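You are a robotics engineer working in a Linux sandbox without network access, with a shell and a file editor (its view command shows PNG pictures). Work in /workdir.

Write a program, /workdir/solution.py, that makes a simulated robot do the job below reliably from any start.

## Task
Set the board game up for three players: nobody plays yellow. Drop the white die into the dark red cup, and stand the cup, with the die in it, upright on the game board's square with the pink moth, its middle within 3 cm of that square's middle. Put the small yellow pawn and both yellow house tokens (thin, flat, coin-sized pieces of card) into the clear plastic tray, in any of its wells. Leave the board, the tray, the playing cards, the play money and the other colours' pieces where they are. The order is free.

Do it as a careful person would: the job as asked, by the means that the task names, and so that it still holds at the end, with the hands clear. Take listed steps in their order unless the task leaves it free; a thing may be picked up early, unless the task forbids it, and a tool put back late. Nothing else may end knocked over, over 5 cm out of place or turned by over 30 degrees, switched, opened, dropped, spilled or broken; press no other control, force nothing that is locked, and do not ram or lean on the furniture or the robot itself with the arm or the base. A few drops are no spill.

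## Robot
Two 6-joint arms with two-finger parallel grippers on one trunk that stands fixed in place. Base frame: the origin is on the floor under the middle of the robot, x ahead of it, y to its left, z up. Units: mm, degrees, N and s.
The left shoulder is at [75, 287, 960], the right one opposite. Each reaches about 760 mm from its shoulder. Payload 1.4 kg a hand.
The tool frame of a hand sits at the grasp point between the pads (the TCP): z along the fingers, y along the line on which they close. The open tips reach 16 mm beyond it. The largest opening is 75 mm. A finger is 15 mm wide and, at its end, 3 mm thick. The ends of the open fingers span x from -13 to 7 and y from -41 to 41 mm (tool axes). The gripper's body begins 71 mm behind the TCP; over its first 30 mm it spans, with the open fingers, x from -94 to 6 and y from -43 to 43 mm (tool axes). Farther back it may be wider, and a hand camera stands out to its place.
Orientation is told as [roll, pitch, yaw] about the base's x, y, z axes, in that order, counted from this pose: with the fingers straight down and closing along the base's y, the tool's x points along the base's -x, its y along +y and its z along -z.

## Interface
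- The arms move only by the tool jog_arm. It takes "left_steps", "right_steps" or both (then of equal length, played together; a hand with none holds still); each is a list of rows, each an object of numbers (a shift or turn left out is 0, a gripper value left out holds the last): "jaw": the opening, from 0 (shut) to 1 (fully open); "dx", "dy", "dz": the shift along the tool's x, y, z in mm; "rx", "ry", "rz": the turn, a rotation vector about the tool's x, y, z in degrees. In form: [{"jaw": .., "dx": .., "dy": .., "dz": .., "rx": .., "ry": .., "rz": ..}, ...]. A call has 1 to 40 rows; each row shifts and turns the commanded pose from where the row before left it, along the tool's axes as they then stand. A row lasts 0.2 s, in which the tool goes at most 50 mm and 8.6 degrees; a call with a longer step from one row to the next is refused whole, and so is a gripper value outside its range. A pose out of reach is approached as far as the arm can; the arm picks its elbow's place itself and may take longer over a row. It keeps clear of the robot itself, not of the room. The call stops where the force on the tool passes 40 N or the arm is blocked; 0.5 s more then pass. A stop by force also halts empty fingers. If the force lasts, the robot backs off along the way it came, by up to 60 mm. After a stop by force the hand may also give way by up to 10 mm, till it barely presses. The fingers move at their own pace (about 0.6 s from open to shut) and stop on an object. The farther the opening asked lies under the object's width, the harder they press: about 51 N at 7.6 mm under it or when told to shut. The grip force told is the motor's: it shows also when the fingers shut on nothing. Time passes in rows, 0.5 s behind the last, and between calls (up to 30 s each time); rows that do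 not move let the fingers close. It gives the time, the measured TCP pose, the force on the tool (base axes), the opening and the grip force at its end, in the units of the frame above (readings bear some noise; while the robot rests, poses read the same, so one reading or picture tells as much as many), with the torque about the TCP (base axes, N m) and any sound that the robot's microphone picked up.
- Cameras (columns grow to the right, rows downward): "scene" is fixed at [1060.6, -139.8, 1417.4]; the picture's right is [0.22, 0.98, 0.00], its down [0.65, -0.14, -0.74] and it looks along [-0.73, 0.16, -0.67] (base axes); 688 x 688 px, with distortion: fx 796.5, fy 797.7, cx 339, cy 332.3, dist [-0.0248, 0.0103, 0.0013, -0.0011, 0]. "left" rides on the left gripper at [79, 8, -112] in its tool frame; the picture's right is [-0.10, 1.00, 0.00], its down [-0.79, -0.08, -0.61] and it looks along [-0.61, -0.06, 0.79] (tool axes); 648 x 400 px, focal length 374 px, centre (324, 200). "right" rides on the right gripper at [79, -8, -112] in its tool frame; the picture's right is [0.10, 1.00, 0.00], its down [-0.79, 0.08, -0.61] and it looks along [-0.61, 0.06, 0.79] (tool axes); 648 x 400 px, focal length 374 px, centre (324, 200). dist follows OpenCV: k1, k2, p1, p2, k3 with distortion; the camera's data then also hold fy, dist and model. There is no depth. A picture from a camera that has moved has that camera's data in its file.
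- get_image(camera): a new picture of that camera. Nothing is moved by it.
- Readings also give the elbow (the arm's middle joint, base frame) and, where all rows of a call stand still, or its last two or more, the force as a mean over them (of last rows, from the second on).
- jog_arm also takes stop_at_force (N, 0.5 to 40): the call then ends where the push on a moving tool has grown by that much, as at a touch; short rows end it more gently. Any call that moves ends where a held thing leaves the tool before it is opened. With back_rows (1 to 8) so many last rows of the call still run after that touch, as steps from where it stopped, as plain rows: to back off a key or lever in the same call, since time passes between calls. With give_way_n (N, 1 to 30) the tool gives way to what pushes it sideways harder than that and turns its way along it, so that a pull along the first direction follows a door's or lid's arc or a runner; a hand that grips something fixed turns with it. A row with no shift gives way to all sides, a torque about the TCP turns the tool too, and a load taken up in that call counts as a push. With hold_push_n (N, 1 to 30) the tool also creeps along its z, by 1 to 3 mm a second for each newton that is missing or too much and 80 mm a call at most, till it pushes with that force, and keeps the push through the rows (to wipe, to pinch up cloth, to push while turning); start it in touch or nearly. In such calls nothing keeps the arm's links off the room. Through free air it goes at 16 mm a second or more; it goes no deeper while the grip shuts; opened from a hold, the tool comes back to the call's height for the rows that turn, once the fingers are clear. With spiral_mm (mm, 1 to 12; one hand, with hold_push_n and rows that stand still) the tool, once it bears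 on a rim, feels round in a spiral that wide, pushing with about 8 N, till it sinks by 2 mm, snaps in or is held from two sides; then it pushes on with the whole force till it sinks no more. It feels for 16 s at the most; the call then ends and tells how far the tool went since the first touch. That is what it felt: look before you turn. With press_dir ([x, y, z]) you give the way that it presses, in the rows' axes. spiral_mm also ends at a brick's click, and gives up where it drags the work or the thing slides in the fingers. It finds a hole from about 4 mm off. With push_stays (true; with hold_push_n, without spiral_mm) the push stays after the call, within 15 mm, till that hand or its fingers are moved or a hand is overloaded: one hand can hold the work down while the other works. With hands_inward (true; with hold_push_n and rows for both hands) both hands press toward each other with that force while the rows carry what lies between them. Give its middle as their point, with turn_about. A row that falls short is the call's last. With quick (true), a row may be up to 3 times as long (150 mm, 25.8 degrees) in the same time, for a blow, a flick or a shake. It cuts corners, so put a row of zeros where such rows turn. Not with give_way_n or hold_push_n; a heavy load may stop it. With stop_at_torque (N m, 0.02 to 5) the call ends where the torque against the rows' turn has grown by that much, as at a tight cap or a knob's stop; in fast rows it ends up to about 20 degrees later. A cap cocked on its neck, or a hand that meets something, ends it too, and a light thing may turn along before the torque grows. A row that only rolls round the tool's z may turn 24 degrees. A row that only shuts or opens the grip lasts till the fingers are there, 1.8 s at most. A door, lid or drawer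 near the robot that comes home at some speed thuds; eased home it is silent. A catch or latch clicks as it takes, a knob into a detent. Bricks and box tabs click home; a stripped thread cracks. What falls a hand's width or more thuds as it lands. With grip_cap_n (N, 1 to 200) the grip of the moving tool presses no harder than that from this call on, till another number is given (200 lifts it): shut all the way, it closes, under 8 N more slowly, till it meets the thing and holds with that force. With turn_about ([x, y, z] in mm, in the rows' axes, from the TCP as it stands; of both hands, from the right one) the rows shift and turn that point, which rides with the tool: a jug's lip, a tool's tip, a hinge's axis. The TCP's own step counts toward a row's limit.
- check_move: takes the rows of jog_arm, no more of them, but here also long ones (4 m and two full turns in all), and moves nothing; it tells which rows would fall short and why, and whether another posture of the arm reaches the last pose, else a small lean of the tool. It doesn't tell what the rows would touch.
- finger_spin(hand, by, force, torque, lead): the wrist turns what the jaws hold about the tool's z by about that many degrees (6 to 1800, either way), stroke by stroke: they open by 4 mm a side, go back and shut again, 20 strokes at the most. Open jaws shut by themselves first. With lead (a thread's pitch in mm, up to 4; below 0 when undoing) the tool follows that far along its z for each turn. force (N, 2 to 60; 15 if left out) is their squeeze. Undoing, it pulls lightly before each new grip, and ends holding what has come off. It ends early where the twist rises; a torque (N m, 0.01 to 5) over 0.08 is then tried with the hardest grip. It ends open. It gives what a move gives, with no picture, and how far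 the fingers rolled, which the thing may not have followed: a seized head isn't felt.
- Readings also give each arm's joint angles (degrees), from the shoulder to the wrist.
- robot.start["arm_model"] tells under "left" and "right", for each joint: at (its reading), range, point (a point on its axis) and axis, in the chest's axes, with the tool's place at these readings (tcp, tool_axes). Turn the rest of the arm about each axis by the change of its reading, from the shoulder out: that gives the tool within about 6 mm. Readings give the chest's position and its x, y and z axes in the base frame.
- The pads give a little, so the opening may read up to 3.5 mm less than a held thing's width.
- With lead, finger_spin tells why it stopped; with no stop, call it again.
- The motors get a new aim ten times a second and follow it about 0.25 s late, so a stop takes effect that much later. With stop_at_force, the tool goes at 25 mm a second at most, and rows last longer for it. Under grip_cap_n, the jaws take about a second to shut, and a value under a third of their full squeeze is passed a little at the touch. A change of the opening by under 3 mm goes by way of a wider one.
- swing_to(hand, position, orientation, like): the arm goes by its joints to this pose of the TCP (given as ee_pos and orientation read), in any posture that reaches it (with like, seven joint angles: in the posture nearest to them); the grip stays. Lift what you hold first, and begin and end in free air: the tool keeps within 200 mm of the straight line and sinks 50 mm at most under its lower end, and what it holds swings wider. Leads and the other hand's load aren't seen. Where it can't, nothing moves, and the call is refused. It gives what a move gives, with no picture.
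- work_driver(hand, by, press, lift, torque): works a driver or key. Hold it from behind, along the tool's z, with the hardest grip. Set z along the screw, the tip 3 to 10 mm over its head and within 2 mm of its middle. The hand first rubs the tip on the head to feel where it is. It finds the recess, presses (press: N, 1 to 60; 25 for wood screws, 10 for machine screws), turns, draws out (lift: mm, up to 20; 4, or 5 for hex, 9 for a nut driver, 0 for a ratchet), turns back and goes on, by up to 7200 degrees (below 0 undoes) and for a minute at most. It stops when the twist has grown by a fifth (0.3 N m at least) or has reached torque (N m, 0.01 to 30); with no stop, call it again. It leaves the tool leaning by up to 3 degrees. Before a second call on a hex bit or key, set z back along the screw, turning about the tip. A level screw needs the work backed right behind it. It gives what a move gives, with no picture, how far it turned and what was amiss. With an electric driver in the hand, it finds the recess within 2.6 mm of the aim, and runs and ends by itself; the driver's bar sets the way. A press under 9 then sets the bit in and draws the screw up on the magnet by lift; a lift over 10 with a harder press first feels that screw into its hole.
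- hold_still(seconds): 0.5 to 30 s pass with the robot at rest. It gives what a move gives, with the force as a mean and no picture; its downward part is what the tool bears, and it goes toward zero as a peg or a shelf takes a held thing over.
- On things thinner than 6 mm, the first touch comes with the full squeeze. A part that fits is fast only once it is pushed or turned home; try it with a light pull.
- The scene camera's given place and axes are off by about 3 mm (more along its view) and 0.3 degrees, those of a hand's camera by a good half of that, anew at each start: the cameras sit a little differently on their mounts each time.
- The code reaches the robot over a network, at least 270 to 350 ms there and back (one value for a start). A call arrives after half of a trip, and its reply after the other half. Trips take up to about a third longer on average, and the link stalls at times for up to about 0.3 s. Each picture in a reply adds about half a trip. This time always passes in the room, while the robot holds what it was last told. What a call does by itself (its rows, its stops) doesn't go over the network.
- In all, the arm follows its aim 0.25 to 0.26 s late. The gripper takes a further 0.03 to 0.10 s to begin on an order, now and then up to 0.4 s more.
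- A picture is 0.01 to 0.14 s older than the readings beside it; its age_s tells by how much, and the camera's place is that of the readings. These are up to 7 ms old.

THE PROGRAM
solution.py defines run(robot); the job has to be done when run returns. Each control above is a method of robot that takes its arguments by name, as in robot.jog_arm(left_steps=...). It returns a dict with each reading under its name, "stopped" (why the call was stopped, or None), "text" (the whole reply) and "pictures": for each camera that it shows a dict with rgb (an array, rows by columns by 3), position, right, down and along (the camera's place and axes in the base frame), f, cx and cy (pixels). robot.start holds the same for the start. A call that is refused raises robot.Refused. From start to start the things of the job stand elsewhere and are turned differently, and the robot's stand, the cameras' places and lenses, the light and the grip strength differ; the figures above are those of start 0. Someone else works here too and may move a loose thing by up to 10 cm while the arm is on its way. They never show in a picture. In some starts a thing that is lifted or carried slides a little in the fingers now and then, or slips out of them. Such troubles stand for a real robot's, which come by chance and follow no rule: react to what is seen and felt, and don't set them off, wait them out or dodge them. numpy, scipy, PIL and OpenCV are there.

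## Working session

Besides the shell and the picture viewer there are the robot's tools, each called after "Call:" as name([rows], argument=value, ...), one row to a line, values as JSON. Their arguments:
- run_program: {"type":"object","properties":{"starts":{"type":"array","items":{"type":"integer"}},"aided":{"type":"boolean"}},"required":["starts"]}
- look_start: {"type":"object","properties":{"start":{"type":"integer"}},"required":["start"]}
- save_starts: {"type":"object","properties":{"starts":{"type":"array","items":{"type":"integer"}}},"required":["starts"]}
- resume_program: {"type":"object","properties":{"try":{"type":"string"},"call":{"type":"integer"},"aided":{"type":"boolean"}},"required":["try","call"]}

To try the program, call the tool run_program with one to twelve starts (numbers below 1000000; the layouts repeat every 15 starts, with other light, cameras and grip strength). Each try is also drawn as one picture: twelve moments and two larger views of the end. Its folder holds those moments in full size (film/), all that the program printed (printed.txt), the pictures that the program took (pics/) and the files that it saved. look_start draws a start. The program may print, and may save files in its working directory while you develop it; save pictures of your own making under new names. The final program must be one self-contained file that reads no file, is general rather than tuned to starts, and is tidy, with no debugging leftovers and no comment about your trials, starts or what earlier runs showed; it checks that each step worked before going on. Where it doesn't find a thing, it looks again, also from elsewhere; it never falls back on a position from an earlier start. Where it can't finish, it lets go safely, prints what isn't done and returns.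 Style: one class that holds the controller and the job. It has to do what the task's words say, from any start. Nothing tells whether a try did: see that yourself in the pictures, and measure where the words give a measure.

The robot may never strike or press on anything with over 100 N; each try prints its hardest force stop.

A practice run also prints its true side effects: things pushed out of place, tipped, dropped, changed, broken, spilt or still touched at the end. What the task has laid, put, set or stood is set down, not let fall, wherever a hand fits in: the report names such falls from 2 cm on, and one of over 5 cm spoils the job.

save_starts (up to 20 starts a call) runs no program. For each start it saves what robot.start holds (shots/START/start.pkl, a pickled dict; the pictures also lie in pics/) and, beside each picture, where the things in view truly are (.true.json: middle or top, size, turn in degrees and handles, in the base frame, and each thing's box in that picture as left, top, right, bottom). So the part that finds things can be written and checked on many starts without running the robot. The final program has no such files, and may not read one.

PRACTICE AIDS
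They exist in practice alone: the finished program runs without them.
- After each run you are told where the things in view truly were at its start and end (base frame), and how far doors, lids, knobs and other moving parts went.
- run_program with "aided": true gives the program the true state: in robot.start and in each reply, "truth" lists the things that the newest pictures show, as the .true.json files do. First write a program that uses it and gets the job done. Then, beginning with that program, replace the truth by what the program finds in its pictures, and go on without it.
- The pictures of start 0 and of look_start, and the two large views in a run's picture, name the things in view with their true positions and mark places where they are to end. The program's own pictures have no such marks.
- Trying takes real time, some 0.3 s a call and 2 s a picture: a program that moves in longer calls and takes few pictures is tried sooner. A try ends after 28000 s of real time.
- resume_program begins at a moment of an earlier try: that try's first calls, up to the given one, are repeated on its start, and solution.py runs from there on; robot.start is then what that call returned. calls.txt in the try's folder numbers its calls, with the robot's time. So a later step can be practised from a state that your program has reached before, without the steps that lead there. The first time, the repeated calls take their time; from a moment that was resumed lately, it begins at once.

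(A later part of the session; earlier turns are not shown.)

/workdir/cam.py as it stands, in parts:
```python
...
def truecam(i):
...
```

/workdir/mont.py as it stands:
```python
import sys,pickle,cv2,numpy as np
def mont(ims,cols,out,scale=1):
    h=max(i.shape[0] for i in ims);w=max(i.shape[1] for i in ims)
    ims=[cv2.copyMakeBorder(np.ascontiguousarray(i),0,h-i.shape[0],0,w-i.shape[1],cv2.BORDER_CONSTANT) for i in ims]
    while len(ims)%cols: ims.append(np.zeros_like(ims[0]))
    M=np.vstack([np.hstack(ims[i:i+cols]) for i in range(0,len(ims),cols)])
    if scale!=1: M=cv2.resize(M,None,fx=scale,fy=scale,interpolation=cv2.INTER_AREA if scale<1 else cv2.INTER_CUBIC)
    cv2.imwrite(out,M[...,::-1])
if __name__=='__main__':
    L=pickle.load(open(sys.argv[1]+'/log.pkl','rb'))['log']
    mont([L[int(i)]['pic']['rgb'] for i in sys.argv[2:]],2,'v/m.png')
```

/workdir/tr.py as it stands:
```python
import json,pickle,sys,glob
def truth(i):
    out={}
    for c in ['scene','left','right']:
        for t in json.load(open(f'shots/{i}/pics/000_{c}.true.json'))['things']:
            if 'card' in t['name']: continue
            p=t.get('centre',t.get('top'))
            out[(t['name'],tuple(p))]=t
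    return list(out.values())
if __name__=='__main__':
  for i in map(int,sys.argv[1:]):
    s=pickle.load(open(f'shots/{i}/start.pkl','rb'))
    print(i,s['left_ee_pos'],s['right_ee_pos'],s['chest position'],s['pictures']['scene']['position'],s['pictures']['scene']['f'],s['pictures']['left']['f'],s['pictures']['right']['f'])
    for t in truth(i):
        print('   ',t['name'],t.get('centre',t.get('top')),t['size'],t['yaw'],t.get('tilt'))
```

```bash
cd /workdir; mkdir -p src; cat > src/10_head.py <<'E'
"""Sets the board game up for three players.

The yellow pawn and the two yellow house tokens go into the clear tray, the die into the
dark red cup, and the cup onto the board's pink moth square.  Units: mm, degrees, N.
"""
from types import SimpleNamespace

import cv2
import numpy as np
from scipy import ndimage
from scipy.optimize import minimize
from scipy.spatial.transform import Rotation

HANDS = ("left", "right")
JOINTS = [0, 1, 3, 4, 5, 6]             # the readings' third joint does not exist
TOOL_DOWN = np.diag([-1.0, 1.0, -1.0])  # tool axes at zero roll, pitch and yaw
FULL_OPENING = 75.0
TIP = 16.0                              # the fingertips' reach beyond the TCP
# Sections through a finger: tool z, least and greatest tool x, thickness.
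FINGER = np.array([[TIP, -6, 6, 3], [-25, -42, 9, 11], [-40, -62, 10, 19],
                   [-48, -96, 10, 23], [-72, -96, 12, 24]])

TABLE_Z = 740.0
WORK_AREA = (np.array([550.0, 70.0]), (290.0, 520.0))  # middle and half sizes
TOKEN_RADIUS = 10.5
DIE_SIDE = 13.0
PAWN_AXIS_HEIGHT = 5.5
CUP_HEIGHT, CUP_RIM_RADIUS, CUP_FOOT_RADIUS = 75.0, 31.5, 26.0
TRAY_HEIGHT, TRAY_HALF, TRAY_DIVIDER = 26.0, (94, 132), -30
# The floors of the tray's wells in its own axes: middle and half sizes.
WELLS = [((0, 50), (82, 70)), ((46, -80), (36, 39)), ((-46, -80), (36, 39))]
DIE_FACES = [[(0, 0)], [(-1, -1), (1, 1)], [(-1, -1), (0, 0), (1, 1)],
             [(-1, -1), (-1, 1), (1, -1), (1, 1)],
             [(-1, -1), (-1, 1), (0, 0), (1, -1), (1, 1)],
             [(-1, -1), (-1, 0), (-1, 1), (1, -1), (1, 0), (1, 1)]]


# ---------------------------------------------------------------- geometry

def turn(vector):
    """The matrix of a rotation vector given in degrees."""
    return Rotation.from_rotvec(vector, degrees=True).as_matrix()


def turn_vector(matrix):
    return Rotation.from_matrix(matrix).as_rotvec(degrees=True)


def heading(angle):
    return np.array([np.cos(np.radians(angle)), np.sin(np.radians(angle))])


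def plane_turn(angle):
    """Columns: the x and y axes of a thing turned by this angle."""
    return np.column_stack([heading(angle), heading(angle + 90)])


def at_height(xy, z):
    xy = np.asarray(xy, float)[..., :2]
    return np.concatenate([xy, np.full(xy.shape[:-1] + (1,), float(z))], -1)


def distance(a, b):
    return np.linalg.norm(np.asarray(a)[..., :2] - np.asarray(b)[..., :2], axis=-1)


def tool_axes(orientation):
    return Rotation.from_euler("xyz", orientation, degrees=True).as_matrix() @ TOOL_DOWN


def orientation_of(axes):
    return Rotation.from_matrix(axes @ TOOL_DOWN).as_euler("xyz", degrees=True)


def hand_solids(opening):
    """The gripper as convex solids, each given by its corners in tool axes."""
    def section(row, side):
        z, x0, x1, thickness = row
        return [(x, side * (opening / 2 + y), z) for x in (x0, x1) for y in (0, thickness)]

    solids = [np.array(section(a, side) + section(b, side))
              for side in (-1, 1) for a, b in zip(FINGER, FINGER[1:])]
    body = [(x, y, z) for x in (-96, 10) for y in (-45, 45) for z in (-62, -85)]
    return solids + [np.array(body, float)]

E
cat > src/20_vision.py <<'E'

# ---------------------------------------------------------------- pictures

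def make_view(picture):
    """A camera's place and its picture as lightness, yellowness and greenness.

    The three tones are logarithmic and counted from the table's grey, so that they
    depend little on the light and on the camera.
    """
    u, _, v = np.linalg.svd(np.array([picture[k] for k in ("right", "down", "along")]).T)
    red, green, blue = np.moveaxis(np.log(picture["rgb"].astype(np.float32) + 4), -1, 0)
    light = (red + green) / 2
    tone = np.dstack([light, light - blue, green - red])
    grey = tone[(np.abs(tone[..., 1]) < 0.35) & (np.abs(tone[..., 2]) < 0.2)]
    if len(grey):
        tone -= np.median(grey[grey[:, 0] >= np.percentile(grey[:, 0], 88) - 0.4], 0)
    lens = np.array([[picture["f"], 0, picture["cx"]],
                     [0, picture.get("fy", picture["f"]), picture["cy"]], [0, 0, 1]])
    return SimpleNamespace(place=np.array(picture["position"], float), axes=u @ v, lens=lens,
                           dist=np.array(picture.get("dist", np.zeros(5)), float),
                           tone=tone, clear=np.ones(light.shape, np.uint8))


def project(view, points):
    """Pixels of points; those far outside the field of view land outside the picture."""
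    q = (np.asarray(points, float) - view.place) @ view.axes
    x, y = np.moveaxis(np.clip(q[..., :2] / np.maximum(q[..., 2:], 1), -2, 2), -1, 0)
    k1, k2, p1, p2, k3 = view.dist
    r2 = np.minimum(x * x + y * y, 1.5)
    gain = 1 + r2 * (k1 + r2 * (k2 + r2 * k3))
    bent = np.stack([x * gain + 2 * p1 * x * y + p2 * (r2 + 2 * x * x),
                     y * gain + p1 * (r2 + 2 * y * y) + 2 * p2 * x * y], -1)
    return bent * np.diag(view.lens)[:2] + view.lens[:2, 2]


def hide(view, solid, margin=3):
    """Marks the part of the picture that a convex solid covers."""
    hull = cv2.convexHull(np.round(project(view, solid)).astype(np.int32))
    cv2.fillConvexPoly(view.clear, hull, 0)
    cv2.polylines(view.clear, [hull], True, 0, 2 * margin + 1)


def sample(view, points):
    """The tones at a grid of points, and which of the points are in clear sight."""
    pixels = project(view, points).astype(np.float32)
    seen = cv2.remap(view.clear, pixels, None, cv2.INTER_NEAREST) > 0
    tone = cv2.remap(view.tone, pixels, None, cv2.INTER_LINEAR, borderMode=cv2.BORDER_REPLICATE)
    return tone, seen


def top_view(view, area, z, step, angle=0.0):
    """The picture laid onto the level plane z, over an area (middle, half sizes)."""
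    middle, half = area
    spans = [np.arange(-round(h / step), round(h / step) + 1) * step for h in half]
    local = np.stack(np.meshgrid(*spans, indexing="ij"), -1)
    xy = np.asarray(middle)[:2] + local @ plane_turn(angle).T
    tone, seen = sample(view, at_height(xy, z))
    return SimpleNamespace(xy=xy, local=local, seen=seen, step=step, light=tone[..., 0],
                           yellow=tone[..., 1], green=tone[..., 2])


def around(xy, half):
    return np.asarray(xy)[:2], (half, half)


def ring_mean(top, values, inner, outer):
    """For every point of a top view, the mean of what is seen in a ring around it."""
    n = int(np.ceil(outer / top.step))
    radius = np.hypot(*np.mgrid[-n:n + 1, -n:n + 1]) * top.step
    ring = np.clip((outer - radius) / top.step + 0.5, 0, 1)
    if inner:
        ring *= np.clip((radius - inner) / top.step + 0.5, 0, 1)
    ring = (ring / ring.sum()).astype(np.float32)
    seen = top.seen.astype(np.float32)
    share = cv2.filter2D(seen, -1, ring, borderType=cv2.BORDER_CONSTANT)
    total = cv2.filter2D(seen * values.astype(np.float32), -1, ring, borderType=cv2.BORDER_CONSTANT)
    return total / np.maximum(share, 0.05)


def peaks(score, least, spacing):
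    """Indices of the local maxima above a least score, the best first."""
    size = 2 * int(spacing) + 1
    found = np.argwhere((score > least) & (score >= ndimage.maximum_filter(score, size)))
    return sorted(map(tuple, found), key=lambda index: -score[index])


def printed(top):
    """Where the colour is neither the table's grey nor that of its yellow stripe."""
    off_colour = np.abs(top.green + 0.125 * np.maximum(top.yellow, 0)) > 0.11
    return off_colour | (top.yellow > 1.25) | (top.yellow < -0.45)


def find_tokens(view, area):
    """Middles of the yellow house tokens: a green roof in a yellow disc with an orange ring."""
    top = top_view(view, area, TABLE_Z + 1, 1.0)
    roof = ring_mean(top, top.green, 0, 4.5) - ring_mean(top, top.green, 7, 9.5)
    yellow = ring_mean(top, (top.yellow > 0.15) & (np.abs(top.green) < 0.27), 6, 9.5)
    plain = ring_mean(top, printed(top), 14, 22) < 0.25
    whole = ndimage.minimum_filter(top.seen, 15)
    found = []
    for index in peaks(roof * (yellow > 0.8) * plain * whole, 0.09, 12)[:8]:
        near = top_view(view, around(top.xy[index], 22), TABLE_Z + 1, 0.4)
        rim = ring_mean(near, near.yellow, 5.5, 10.5) - ring_mean(near, near.yellow, 10.5, 13)
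        ring = (ring_mean(near, near.green, 6, 7.5) + ring_mean(near, near.green, 9.5, 11)) / 2 \
            - ring_mean(near, near.green, 7.8, 9.2)
        score = np.where(np.hypot(*near.local.T).T < 5, np.maximum(rim, 0) + 3 * ring, -1)
        best = np.unravel_index(score.argmax(), score.shape)
        radius = distance(near.xy, near.xy[best])
        house_is_pale = np.median(near.yellow[radius < 4]) < np.median(near.yellow[np.abs(radius - 6.5) < 1])
        if score[best] > 0.15 and house_is_pale:
            found.append(SimpleNamespace(xy=near.xy[best], yaw=0.0, score=score[best] + roof[index]))
    return sorted(found, key=lambda token: -token.score)


def find_pawns(view, area):
    """Middle and direction (foot to head) of the lying yellow pawn."""
    top = top_view(view, area, TABLE_Z + PAWN_AXIS_HEIGHT, 0.7)
    deep = (top.yellow > 0.8) & (top.yellow + 4 * top.green > 1.0) & (top.green < 0.25) & top.seen
    deep = cv2.morphologyEx(deep.astype(np.uint8), cv2.MORPH_CLOSE, np.ones((3, 3)))
    deep = cv2.morphologyEx(deep, cv2.MORPH_OPEN, np.ones((3, 3)))
    count, labels, stats, middles = cv2.connectedComponentsWithStats(deep)
    clutter = ring_mean(top, printed(top), 19, 27)
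    found = []
    for label in range(1, count):
        size = stats[label, cv2.CC_STAT_AREA] * top.step ** 2
        index = tuple(np.round(middles[label][::-1]).astype(int))
        if not 110 < size < 520 or clutter[index] > 0.25:
            continue
        blob = labels == label
        if np.median(top.yellow[blob]) > 1.05 and top.seen[ndimage.binary_dilation(blob, iterations=2)].all():
            found.append(fit_pawn(view, top.xy[blob]))
    return sorted((pawn for pawn in found if pawn.score > 0.6), key=lambda pawn: -pawn.score)


def fit_pawn(view, blob):
    """Fits the outline of a cone with a ball head to a blob of points in the top view."""
    middle = blob.mean(0)
    cell, n = 0.7, 40
    mask = np.zeros((2 * n, 2 * n), np.uint8)
    mask[tuple(np.clip(np.round((blob - middle) / cell).astype(int) + n, 0, 2 * n - 1).T)] = 1
    mask = cv2.morphologyEx(mask, cv2.MORPH_CLOSE, np.ones((3, 3)))
    ray = at_height(middle, TABLE_Z + PAWN_AXIS_HEIGHT) - view.place
    slant = ray[:2] / ray[2]
    angles = np.linspace(0, 2 * np.pi, 16, endpoint=False)

    def hoop(along, radius):
        return np.column_stack([np.full(16, along), radius * np.cos(angles),
                                radius * np.sin(angles) - 0.1 * along])

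    parts = [np.vstack([hoop(-13, 6.5), hoop(5, 2.8)]),
             np.vstack([hoop(8.5 + s, np.sqrt(4.6 ** 2 - s * s)) for s in (-4.4, -2.5, 0, 2.5, 4.4)])]

    def overlap(pose):
        drawn = np.zeros_like(mask)
        for part in parts:
            flat = part[:, :2] @ plane_turn(pose[2] * 4).T - part[:, 2:] * slant + pose[:2]
            corners = np.round((flat[:, ::-1] / cell + n) * 16).astype(np.int32)
            cv2.fillConvexPoly(drawn, cv2.convexHull(corners), 1, shift=4)
        return (drawn & mask).sum() / (drawn | mask).sum()

    start = max((np.array([*(2 * heading(a)), a / 4]) for a in range(0, 360, 10)), key=overlap)
    fit = minimize(lambda pose: -overlap(pose), start, method="Nelder-Mead",
                   options={"initial_simplex": start + np.vstack([np.zeros(3), 1.5 * np.eye(3)]),
                            "xatol": 0.1, "fatol": 0.002})
    return SimpleNamespace(xy=middle + fit.x[:2], yaw=fit.x[2] * 4, score=-fit.fun)


def find_dice(view, area):
    """Middle and turn of the die: a small cluster of dark pips on white, on plain ground."""
    top = top_view(view, area, TABLE_Z + DIE_SIDE / 2, 0.7)
    lightness = np.minimum(top.light, cv2.medianBlur(top.light, 5) + 0.2)
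    disc = cv2.getStructuringElement(cv2.MORPH_ELLIPSE, (9, 9))
    closed = cv2.morphologyEx(lightness, cv2.MORPH_CLOSE, disc)
    pips = np.clip(closed - lightness - 0.06, 0, 0.5) * (closed > -0.9)
    cluster = ring_mean(top, pips, 0, 8) - 2 * ring_mean(top, pips, 13, 20)
    grey = ring_mean(top, (top.yellow > 0.3) | (np.abs(top.green) > 0.12), 0, 7) < 0.5
    plain = ring_mean(top, printed(top), 14, 22) < 0.4
    whole = ndimage.minimum_filter(top.seen, 19)
    found = [fit_die(view, top.xy[index]) for index in peaks(cluster * grey * plain * whole, 0.02, 14)[:4]]
    return sorted((die for die in found if die.score > 0.55), key=lambda die: -die.score)


def fit_die(view, xy):
    """Matches each face of a die, at each turn, to the top view around a point."""
    step = 0.4
    top = top_view(view, around(xy, 11), TABLE_Z + DIE_SIDE, step)
    pixel = np.linalg.norm(at_height(xy, TABLE_Z) - view.place) / view.lens[0, 0]
    local = np.moveaxis(np.mgrid[-15:16, -15:16], 0, -1) * step
    inside = (np.hypot(*local.T) < 6.2).astype(np.float32)
    best = SimpleNamespace(xy=xy, yaw=0.0, score=0.0)
    for face in DIE_FACES:
        radius = 2.3 if len(face) == 1 else 1.3
        for yaw in range(0, 180 if len(face) in (2, 3, 6) else 90, 6):
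            spots = 3.1 * np.array(face) @ plane_turn(yaw).T
            white = distance(local[:, :, None], spots).min(-1) > radius
            pattern = cv2.GaussianBlur(white.astype(np.float32), (0, 0), 0.6 * pixel / step)
            match = np.nan_to_num(cv2.matchTemplate(np.exp(top.light), pattern, cv2.TM_CCOEFF_NORMED,
                                                    mask=inside), posinf=0, neginf=0)
            row, column = np.unravel_index(match.argmax(), match.shape)
            score = match[row, column] - (0.25 if len(face) == 1 else 0.1 if len(face) < 4 else 0)
            if score > best.score:
                best = SimpleNamespace(xy=top.xy[row + 15, column + 15], yaw=float(yaw), score=score)
    return best


def cup_outline(xy, foot_z=TABLE_Z):
    circle = heading(np.arange(0, 360, 10)).T
    return np.vstack([at_height(xy + CUP_RIM_RADIUS * circle, foot_z + CUP_HEIGHT),
                      at_height(xy + CUP_FOOT_RADIUS * circle, foot_z)])


def dark_red(light, yellow, green):
    return (light - green / 2 < -0.6) & (green < -0.2) & (yellow > -0.1)


def find_cups(view, area):
    """Middle of the upright dark red cup, from a fit of its outline."""
    top = top_view(view, area, TABLE_Z + CUP_HEIGHT / 2, 2.0)
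    filled = ring_mean(top, dark_red(top.light, top.yellow, top.green), 0, 34) * top.seen
    index = np.unravel_index(filled.argmax(), filled.shape)
    if filled[index] < 0.5:
        return []
    red = dark_red(*np.moveaxis(view.tone, -1, 0)) | (view.tone[..., 0] < -2.1) & (view.tone[..., 2] < -0.1)
    votes = (ndimage.binary_closing(red, np.ones((5, 5))) - 0.5) * view.clear

    def covered(xy):
        drawn = np.zeros(votes.shape, np.uint8)
        corners = np.round(project(view, cup_outline(xy)) * 16).astype(np.int32)
        return cv2.fillConvexPoly(drawn, cv2.convexHull(corners), 1, shift=4) > 0

    start = top.xy[index]
    xy = minimize(lambda xy: -votes[covered(xy)].sum(), start, method="Nelder-Mead",
                  options={"initial_simplex": start + [[0, 0], [6, 0], [0, 6]], "xatol": 0.1, "fatol": 5}).x
    inside = covered(xy) & (view.clear > 0)
    rim_seen = sample(view, cup_outline(xy)[None, :36])[1].mean()
    score = 2 * votes[inside].mean() if inside.any() else 0
    return [SimpleNamespace(xy=xy, yaw=0.0, score=score)] if score > 0.6 and rim_seen > 0.6 else []


def find_moths(view, area):
    """Middle of the pink moth's square: the largest pink figure, beside a red square."""
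    top = top_view(view, area, TABLE_Z + 1, 1.0)
    pink = (top.green < -0.16) & (top.yellow < -0.02) & (top.light > -1.7) & top.seen
    red = (top.green < -0.6) & (top.yellow > 0.1) & (top.light - top.green / 2 > -0.6) & top.seen
    beside_red = ring_mean(top, red, 26, 48) > 0.06
    score = ring_mean(top, pink, 0, 20) * beside_red * ndimage.minimum_filter(top.seen, 29)
    index = np.unravel_index(score.argmax(), score.shape)
    if score[index] < 0.2:
        return []
    xy = top.xy[pink & (distance(top.xy, top.xy[index]) < 24)].mean(0)
    return [SimpleNamespace(xy=xy, yaw=0.0, score=score[index])]


def find_trays(view, area):
    """Middle and turn of the clear tray, from the faint lines of its rim and dividers."""
    step = 1.5
    top = top_view(view, area, TABLE_Z + TRAY_HEIGHT, step / 2)
    usable = ndimage.minimum_filter(top.seen & ~printed(top) & (top.light > -0.8), 3)
    slopes = [cv2.Sobel(cv2.GaussianBlur(top.light, (0, 0), 0.8), -1, *order) / 8 for order in ((0, 1), (1, 0))]
    strength = slopes[0] ** 2 + slopes[1] ** 2 + 0.006 ** 2
    grain = np.dstack([slopes[0] ** 2 - slopes[1] ** 2, 2 * slopes[0] * slopes[1]]) * (usable / strength)[..., None]
    grain = cv2.GaussianBlur(grain, (0, 0), 1.5)[::2, ::2]
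    xy = top.xy[::2, ::2]
    pivot = (np.array(grain.shape[1::-1]) - 1) / 2
    size = int(np.hypot(*grain.shape[:2]))
    wide, long, divider = (round(length / step) for length in (*TRAY_HALF, TRAY_DIVIDER))

    def line(values, box, rows, columns):
        mean = np.clip(cv2.blur(values, box[::-1], borderType=cv2.BORDER_CONSTANT), 0.02, None)
        return np.roll(np.sqrt(mean), (-rows, -columns), (0, 1))

    best = SimpleNamespace(score=0.0)
    for yaw in np.arange(0, 180, 1.5):
        warp = cv2.getRotationMatrix2D(tuple(pivot), -yaw, 1)
        warp[:, 2] += size / 2 - pivot
        across = cv2.warpAffine(grain @ heading(2 * yaw).astype(np.float32), warp, (size, size))
        rim = sum(line(across, (1, 2 * long - 9), side * wide, 0)
                  + line(-across, (2 * wide - 9, 1), 0, side * long) for side in (-1, 1))
        for side, flip in ((1, 0), (-1, 180)):
            score = (rim + line(-across, (2 * wide - 9, 3), 0, side * divider)
                     + line(across, (3, long + divider - 9), 0, side * (divider - long) // 2)) / 6
            row, column = np.unravel_index(score.argmax(), score.shape)
            if score[row, column] > best.score:
                offset = cv2.invertAffineTransform(warp) @ [column, row, 1]
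                best = SimpleNamespace(xy=xy[0, 0] + offset[::-1] * step, yaw=yaw + flip,
                                       score=score[row, column])
    return [best] if best.score > 0.45 else []


def find_border(view, area, kind):
    """Two points on the table's near edge or on that of its yellow stripe, or None."""
    top = top_view(view, area, TABLE_Z, 0.5)
    values = top.yellow if kind == "stripe" else np.minimum(top.light, 0)
    values, plain, seen = (cv2.blur(image.astype(np.float32), (15, 1))[:, ::16]
                           for image in (values, ~printed(top), top.seen))
    rise = ndimage.gaussian_filter1d(values, 2.5, axis=0, order=1)
    mean = ndimage.uniform_filter1d(values, 20, axis=0)
    before, after = np.roll(mean, 18, 0), np.roll(mean, -18, 0)
    if kind == "stripe":
        likely = (np.abs(before) < 0.3) & (np.abs(after - 0.8) < 0.35)
    else:
        likely = (after > -0.55) & (after - before > 0.35)
    likely &= (ndimage.minimum_filter1d(seen, 25, axis=0) > 0.99) & (np.roll(plain, -12, 0) > 0.5)
    rise = np.where(likely, rise, 0)
    rows = rise.argmax(0)
    points = top.xy[:, ::16][rows, np.arange(len(rows))][rise.max(0) > 0.015]
    if len(points) < 8:
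        return None
    pairs = [(a, b) for a in points[::2] for b in points[1::3] if b[1] - a[1] > 40]
    fits = [np.abs(points[:, 0] - a[0] - (points[:, 1] - a[1]) * (b[0] - a[0]) / (b[1] - a[1])) < 1.2
            for a, b in pairs if abs(b[0] - a[0]) < 0.4 * (b[1] - a[1])]
    points = points[max(fits, key=np.sum)] if fits else points[:0]
    if len(points) < 8:
        return None
    ends = points[:, 1].mean() + points[:, 1].std() * np.array([-1, 1])
    return np.column_stack([np.polyval(np.polyfit(points[:, 1], points[:, 0], 1), ends), ends])

E
cat > build.sh <<'E'
cd /workdir; cat src/*.py > lib.py
E
sh build.sh; cat > t1.py <<'E'
import pickle,time,sys,glob,numpy as np
from lib import *
from tr import truth
from cam import truecam
np.set_printoptions(precision=1,suppress=True,linewidth=220)
F=dict(token=(find_tokens,'yellow house token',1),pawn=(find_pawns,'yellow pawn',360),die=(find_dice,'die',90),cup=(find_cups,'dice cup',1),moth=(find_moths,'pink moth square',1),tray=(find_trays,'clear game tray',360))
which=sys.argv[1].split(','); tm={}
for i in (map(int,sys.argv[2:]) if len(sys.argv)>2 else range(15)):
    s=pickle.load(open(f'shots/{i}/start.pkl','rb')); v=make_view(s['pictures']['scene']); c,o=truecam(i); v.place=c.t; v.axes=c.R
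    T=truth(i); line=f'{i}'
    for k in which:
        t0=time.time()
        if k in F:
            f,n,per=F[k]; P=[t for t in T if t['name']==n]; r=f(v,WORK_AREA); line+=f' | {k}'+(' COUNT' if len(r)!=len(P) else '')
            for d in r:
                t=min(P,key=lambda t:distance(t.get('centre',t.get('top')),d.xy))
                line+=f" {d.xy-t.get('centre',t.get('top'))[:2]}"+(f" {(d.yaw-t['yaw']+per/2)%per-per/2:.0f}" if per>1 else '')+f' s{d.score:.2f}'
        else:
            r=find_border(v,WORK_AREA,k); line+=f' | {k} {None if r is None else (r-o[:2]).ravel()}'
        tm[k]=round(time.time()-t0,2)
    print(line)
print(tm)
E
python3 t1.py token,pawn,die,cup,moth,tray,edge,stripe
```

```text
0 | token COUNT [-0.2  0. ] s0.66 [ 0.4 -0.2] s0.64 [  -4.6 -353.8] s0.35 | pawn COUNT | die COUNT [-0.5  0.3] 0 s0.82 [  99.8 -257.3] 18 s0.71 [274.6 -92.2] -36 s0.71 [  36.6 -207.6] 12 s0.65 | cup [-1.5  0.7] s0.86 | moth [-2.3  1. ] s0.51 | tray [ 3.2 -0.2] 0 s0.81 | edge [ 378.2 -153.9  379.1  330.7] | stripe [629.  -18.9 629.4 248.1]
1 | token [ 1.  -0.4] s0.62 [0.4 0. ] s0.61 | pawn COUNT | die COUNT [ 0.7 -0.2] -1 s0.86 [ 277.6 -128.6] 11 s0.79 [ 104.9 -293.7] -31 s0.77 [  30.3 -231.3] -25 s0.76 | cup [-0.4 -0.4] s0.81 | moth [0.8 1.6] s0.45 | tray [ 0.9 -2.1] 0 s0.83 | edge [ 380.2 -158.6  378.5  361.9] | stripe [630.3   7.2 629.6 318.9]
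2 | token COUNT [ 0.6 -0.8] s0.58 [ 0.4 -0.2] s0.54 [  -3.  -410.2] s0.31 | pawn COUNT | die COUNT [ 310.4 -108.4] -4 s0.83 [ 140.5 -279.6] 44 s0.79 [ 124.8 -399.3] 38 s0.71 [ 122.4 -309.1] 32 s0.69 | cup [-2.8 -0.1] s0.80 | moth [-1.1  2.8] s0.52 | tray [ 3.3 -1.6] 0 s0.80 | edge [ 379.2 -120.   379.2  408.1] | stripe [629.3  14.3 629.5 342.2]
3 | token [0.2 0.6] s0.64 [0.2 0.4] s0.61 | pawn COUNT | die COUNT [-0.7  0.7] -1 s0.84 [306.1 -91. ] -13 s0.81 [ 125.1 -256.5] 29 s0.76 [ 3.8 72.8] 35 s0.64 | cup [-1.4  0.3] s0.81 | moth [-1.6  1.6] s0.49 | tray [ 2.7 -0.1] -0 s0.79 | edge [ 378.  -179.   379.2  421.3] | stripe [629.3   1.6 630.  322.9]
4 | token [0.2 0.4] s0.58 [-0.2  0.4] s0.57 | pawn COUNT | die COUNT [-0.4  0.6] -3 s0.82 [ 157.2 -317.3] 39 s0.70 [ 139.  -347.5] 39 s0.66 | cup [-3.1 -0.1] s0.80 | moth [-0.4  1.1] s0.47 | tray [2.1 0.8] 1 s0.79 | edge [ 378.2 -205.1  378.1  397.9] | stripe [630.1  18.7 630.  348.1]
5 | token COUNT [ 1.  -0.2] s0.51 [0.4 0. ] s0.50 [  -3.  -423.2] s0.31 | pawn COUNT | die COUNT [ 172.4 -255.9] -23 s0.78 [ 154.2 -285.8] -23 s0.69 [50.6 74.8] -11 s0.61 | cup [-3.9  1.2] s0.86 | moth [-1.7  0.2] s0.54 | tray [ 0.7 -0.8] 0 s0.78 | edge [378.5 -81.1 379.5 466.8] | stripe [629.9  25.  630.8 375.2]
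6 | token [0.  0.8] s0.64 [-0.2 -0.2] s0.48 | pawn COUNT | die [-0.1  0.8] -5 s0.85 | cup [-0.   2.8] s0.80 | moth [-2.3  1.7] s0.48 | tray [-1.2  2.2] 1 s0.78 | edge [377.7 -67.  377.1 380.7] | stripe [628.6  39.3 629.  408.7]
7 | token [-0.4  0.4] s0.69 [-0.4  0.6] s0.55 | pawn COUNT | die COUNT [-0.5  0.6] -2 s0.86 [  83.5 -361. ] -44 s0.63 | cup [-3.1  1.2] s0.78 | moth [-0.6  1.6] s0.42 | tray [ 0.  -0.5] 0 s0.76 | edge [ 378.3 -234.3  378.2  352.8] | stripe [629.5  10.5 629.5 301.5]
8 | token [-0.2  0.2] s0.80 [-0.2  0. ] s0.76 | pawn COUNT | die COUNT [0.6 0.4] 1 s0.85 [ 161.8 -237.2] -41 s0.78 [341.2 -70.6] 7 s0.78 [ 143.7 -252. ] -11 s0.65 | cup [0.9 0.3] s0.83 | moth [1.3 3.4] s0.46 | tray [1.1 2.9] -0 s0.80 | edge [ 380.3 -235.7  378.5  346.7] | stripe [630.1  31.  628.9 397. ]
9 | token [0.  0.6] s0.60 [0.2 0.4] s0.58 | pawn COUNT | die COUNT [-0.6  0.7] -1 s0.83 [ 113.5 -296. ] 5 s0.62 | cup [-2.8  1. ] s0.79 | moth [-1.5  1.6] s0.46 | tray [0.5 0.6] 0 s0.77 | edge [ 378.  -231.   378.5  382.6] | stripe [629.2   8.8 629.6 295.2]
10 | token [0.  0.2] s0.72 [1.4 1. ] s0.63 | pawn COUNT | die COUNT [ 129.6 -242.5] 1 s0.77 [ 123.8 -322.8] -23 s0.64 [ 186.5 -107. ] 1 s0.59 [ 136.3 -214.2] 43 s0.56 | cup [ 0.2 -0.4] s0.83 | moth [1.4 6. ] s0.42 | tray [3.4 2.1] 0 s0.75 | edge [ 380.6 -241.7  378.8  340.8] | stripe [629.9   8.5 629.2 318.7]
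11 | token [0.4 0.2] s0.66 [ 0.4 -0.2] s0.56 | pawn COUNT | die COUNT [333.  -40.8] -7 s0.76 [ 158.2 -205.9] 41 s0.73 [  94.3 -150.5] -43 s0.62 [ 136.4 -247. ] 41 s0.61 | cup [-2.6  1. ] s0.84 | moth [-1.5  1.5] s0.50 | tray [ 3.9 -0.9] 1 s0.77 | edge [ 378.5 -119.1  379.2  398.4] | stripe [629.6  24.  630.  352. ]
12 | token [0.6 0.4] s0.64 [ 0.4 -0.2] s0.62 | pawn COUNT | die COUNT [-0.1  0.6] -2 s0.86 [ 110.3 -228.5] 22 s0.74 [  92.6 -258.3] 16 s0.65 [ -9.9 101.8] 28 s0.63 | cup [-2.7  0.5] s0.83 | moth [-0.5  2. ] s0.44 | tray [3.2 0.2] 0 s0.81 | edge [ 378.2 -172.7  379.1  342.4] | stripe [629.8  -9.8 630.2 237. ]
13 | token [0.6 1. ] s0.78 [0.6 0.8] s0.78 | pawn [0.8 1.7] 179 s0.61 | die COUNT [0.4 1. ] 1 s0.77 [ 161.1 -240.4] 19 s0.75 [40.1 83.6] 31 s0.66 [  96.8 -182.5] 37 s0.65 | cup [-1.3  0.6] s0.85 | moth [-1.3  2.2] s0.52 | tray [1.8 1.3] -0 s0.83 | edge [ 379.3 -286.2  379.5  309. ] | stripe [629.7  19.  630.2 333. ]
14 | token COUNT [ 0.6 -0.4] s0.53 [ 0.8 -0.4] s0.47 [ 258.6 -487.6] s0.24 | pawn COUNT | die COUNT [-0.2  1.9] -1 s0.85 [330.3 -91.5] -37 s0.76 | cup [-0.9  2.9] s0.81 | moth [-2.9  1.2] s0.48 | tray [-0.6  0. ] -0 s0.75 | edge [377.7 -71.  379.2 481.3] | stripe [628.6  37.9 630.3 417.6]
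{'token': 0.58, 'pawn': 0.66, 'die': 2.3, 'cup': 0.13, 'moth': 0.34, 'tray': 5.65, 'edge': 0.94, 'stripe': 0.64}
```

```bash
cd /workdir; cat > t2.py <<'E'
import pickle,numpy as np
from lib import *
import lib
from tr import truth
from cam import truecam
from mont import mont
np.set_printoptions(precision=2,suppress=True,linewidth=220)
ims=[]
for i in range(15):
    s=pickle.load(open(f'shots/{i}/start.pkl','rb')); view=make_view(s['pictures']['scene']); c,o=truecam(i); view.place=c.t; view.axes=c.R
    T={t['name']:t for t in truth(i)}
    top = top_view(view, WORK_AREA, TABLE_Z + DIE_SIDE / 2, 0.7)
    lightness = np.minimum(top.light, cv2.medianBlur(top.light, 5) + 0.2)
    disc = cv2.getStructuringElement(cv2.MORPH_ELLIPSE, (9, 9))
    closed = cv2.morphologyEx(lightness, cv2.MORPH_CLOSE, disc)
    pips = np.clip(closed - lightness - 0.06, 0, 0.5) * (closed > -0.9)
    a,b,b2,pr=ring_mean(top, pips, 0, 8),ring_mean(top, pips, 13, 20),ring_mean(top, pips, 14, 32),ring_mean(top,printed(top),14,32)
    grey = ring_mean(top, (top.yellow > 0.3) | (np.abs(top.green) > 0.12), 0, 7)
    d=distance(top.xy,T['die']['centre']); ix=np.unravel_index(d.argmin(),d.shape)
    sc=(a-3*b2)*(pr<.3)*(grey<.5)*ndimage.minimum_filter(top.seen,19); sc[d<15]=0; jx=np.unravel_index(sc.argmax(),d.shape)
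    print(i,np.array([m[ix] for m in(a,b,b2,pr,grey)]),'| false',top.xy[jx]-o[:2],np.array([m[jx] for m in(a,b,b2,pr,grey)]),round(fit_die(view,top.xy[jx]).score,2))
    top = top_view(view, around(T['yellow pawn']['centre'],20), TABLE_Z + PAWN_AXIS_HEIGHT, 0.7)
    deep = (top.yellow > 0.8) & (top.yellow + 4 * top.green > 1.0) & (top.green < 0.25) & top.seen
    f=fit_pawn(view,top.xy[deep]); print('     pawn',deep.sum()*.49,f.xy-T['yellow pawn']['centre'][:2],f.yaw,f.score)
    ims.append(np.dstack([deep*255]*3).astype(np.uint8))
mont(ims,8,'v/m.png',2)
E
python3 t2.py
```

```text
0 [ 0.15  0.    0.   -0.    0.  ] | false [432.4  49.7] [0.1  0.01 0.   0.01 0.46] 0.59
     pawn 184.24 [0.86 1.3 ] 78.91666666666667 0.5357142857142857
1 [ 0.11  0.    0.    0.   -0.  ] | false [433.1  49.7] [0.08 0.   0.   0.01 0.49] 0.6
     pawn 181.29999999999998 [1.79 0.15] 88.43595679012341 0.5361271676300579
2 [0.04 0.   0.   0.   0.  ] | false [ 540.5 -308.7] [0.11 0.02 0.02 0.1  0.  ] 0.68
     pawn 166.6 [0.97 1.18] 95.05555555555554 0.4509283819628647
3 [ 0.11  0.    0.   -0.    0.09] | false [432.   53.9] [0.11 0.   0.   0.01 0.49] 0.64
     pawn 181.29999999999998 [0.07 1.97] 89.25 0.5585585585585585
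4 [0.13 0.   0.   0.05 0.  ] | false [ 539.2 -312.2] [0.16 0.04 0.03 0.11 0.02] 0.67
     pawn 151.9 [0.7 0.9] 89.41782407407408 0.5227655986509275
5 [ 0.03  0.    0.    0.09 -0.  ] | false [ 539.8 -312.2] [0.16 0.04 0.02 0.11 0.  ] 0.69
     pawn 165.62 [ 0.7  -0.01] 81.94690393518519 0.46986301369863015
6 [0.15 0.   0.   0.   0.  ] | false [ 260.2 -251.6] [ 0.16  0.    0.    0.   -0.  ] 0.41
     pawn 163.17 [-0.73  0.77] 90.72225794467303 0.5268987341772152
7 [0.2  0.   0.01 0.08 0.  ] | false [ 538.1 -312.5] [0.2  0.06 0.04 0.1  0.  ] 0.63
     pawn 154.35 [-0.15  0.98] 90.18897176497484 0.5248344370860927
8 [0.15 0.   0.   0.   0.02] | false [ 433.1 -216.6] [0.12 0.02 0.01 0.02 0.44] 0.74
     pawn 194.53 [0.02 0.48] 92.54166666666666 0.5744985673352435
9 [0.13 0.   0.   0.   0.  ] | false [425.   38.9] [0.1  0.01 0.01 0.03 0.46] 0.61
     pawn 171.5 [-0.47  0.98] 100.0 0.5663430420711975
10 [0.07 0.   0.   0.   0.09] | false [433.8  59.9] [0.08 0.01 0.   0.04 0.44] 0.62
     pawn 186.2 [ 2.22 -0.24] 80.0 0.48675914249684743
11 [0.06 0.   0.   0.1  0.01] | false [432.7  52.2] [0.12 0.02 0.   0.01 0.49] 0.63
     pawn 193.54999999999998 [1.8  0.03] 79.93293774688185 0.5607344632768362
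12 [ 0.14  0.    0.    0.   -0.  ] | false [433.1  51.8] [0.13 0.01 0.   0.01 0.44] 0.63
     pawn 195.02 [0.4  1.24] 82.47569444444443 0.6141975308641975
13 [0.13 0.   0.   0.03 0.  ] | false [432.7  51.5] [0.12 0.   0.   0.01 0.48] 0.66
     pawn 192.57 [0.76 1.8 ] 89.2288344478738 0.6242138364779874
14 [0.09 0.   0.   0.28 0.03] | false [ 333.3 -210. ] [ 0.1  0.   0.   0.  -0. ] 0.48
     pawn 153.37 [-0.1  -0.97] 90.64322916666669 0.5023923444976076
```

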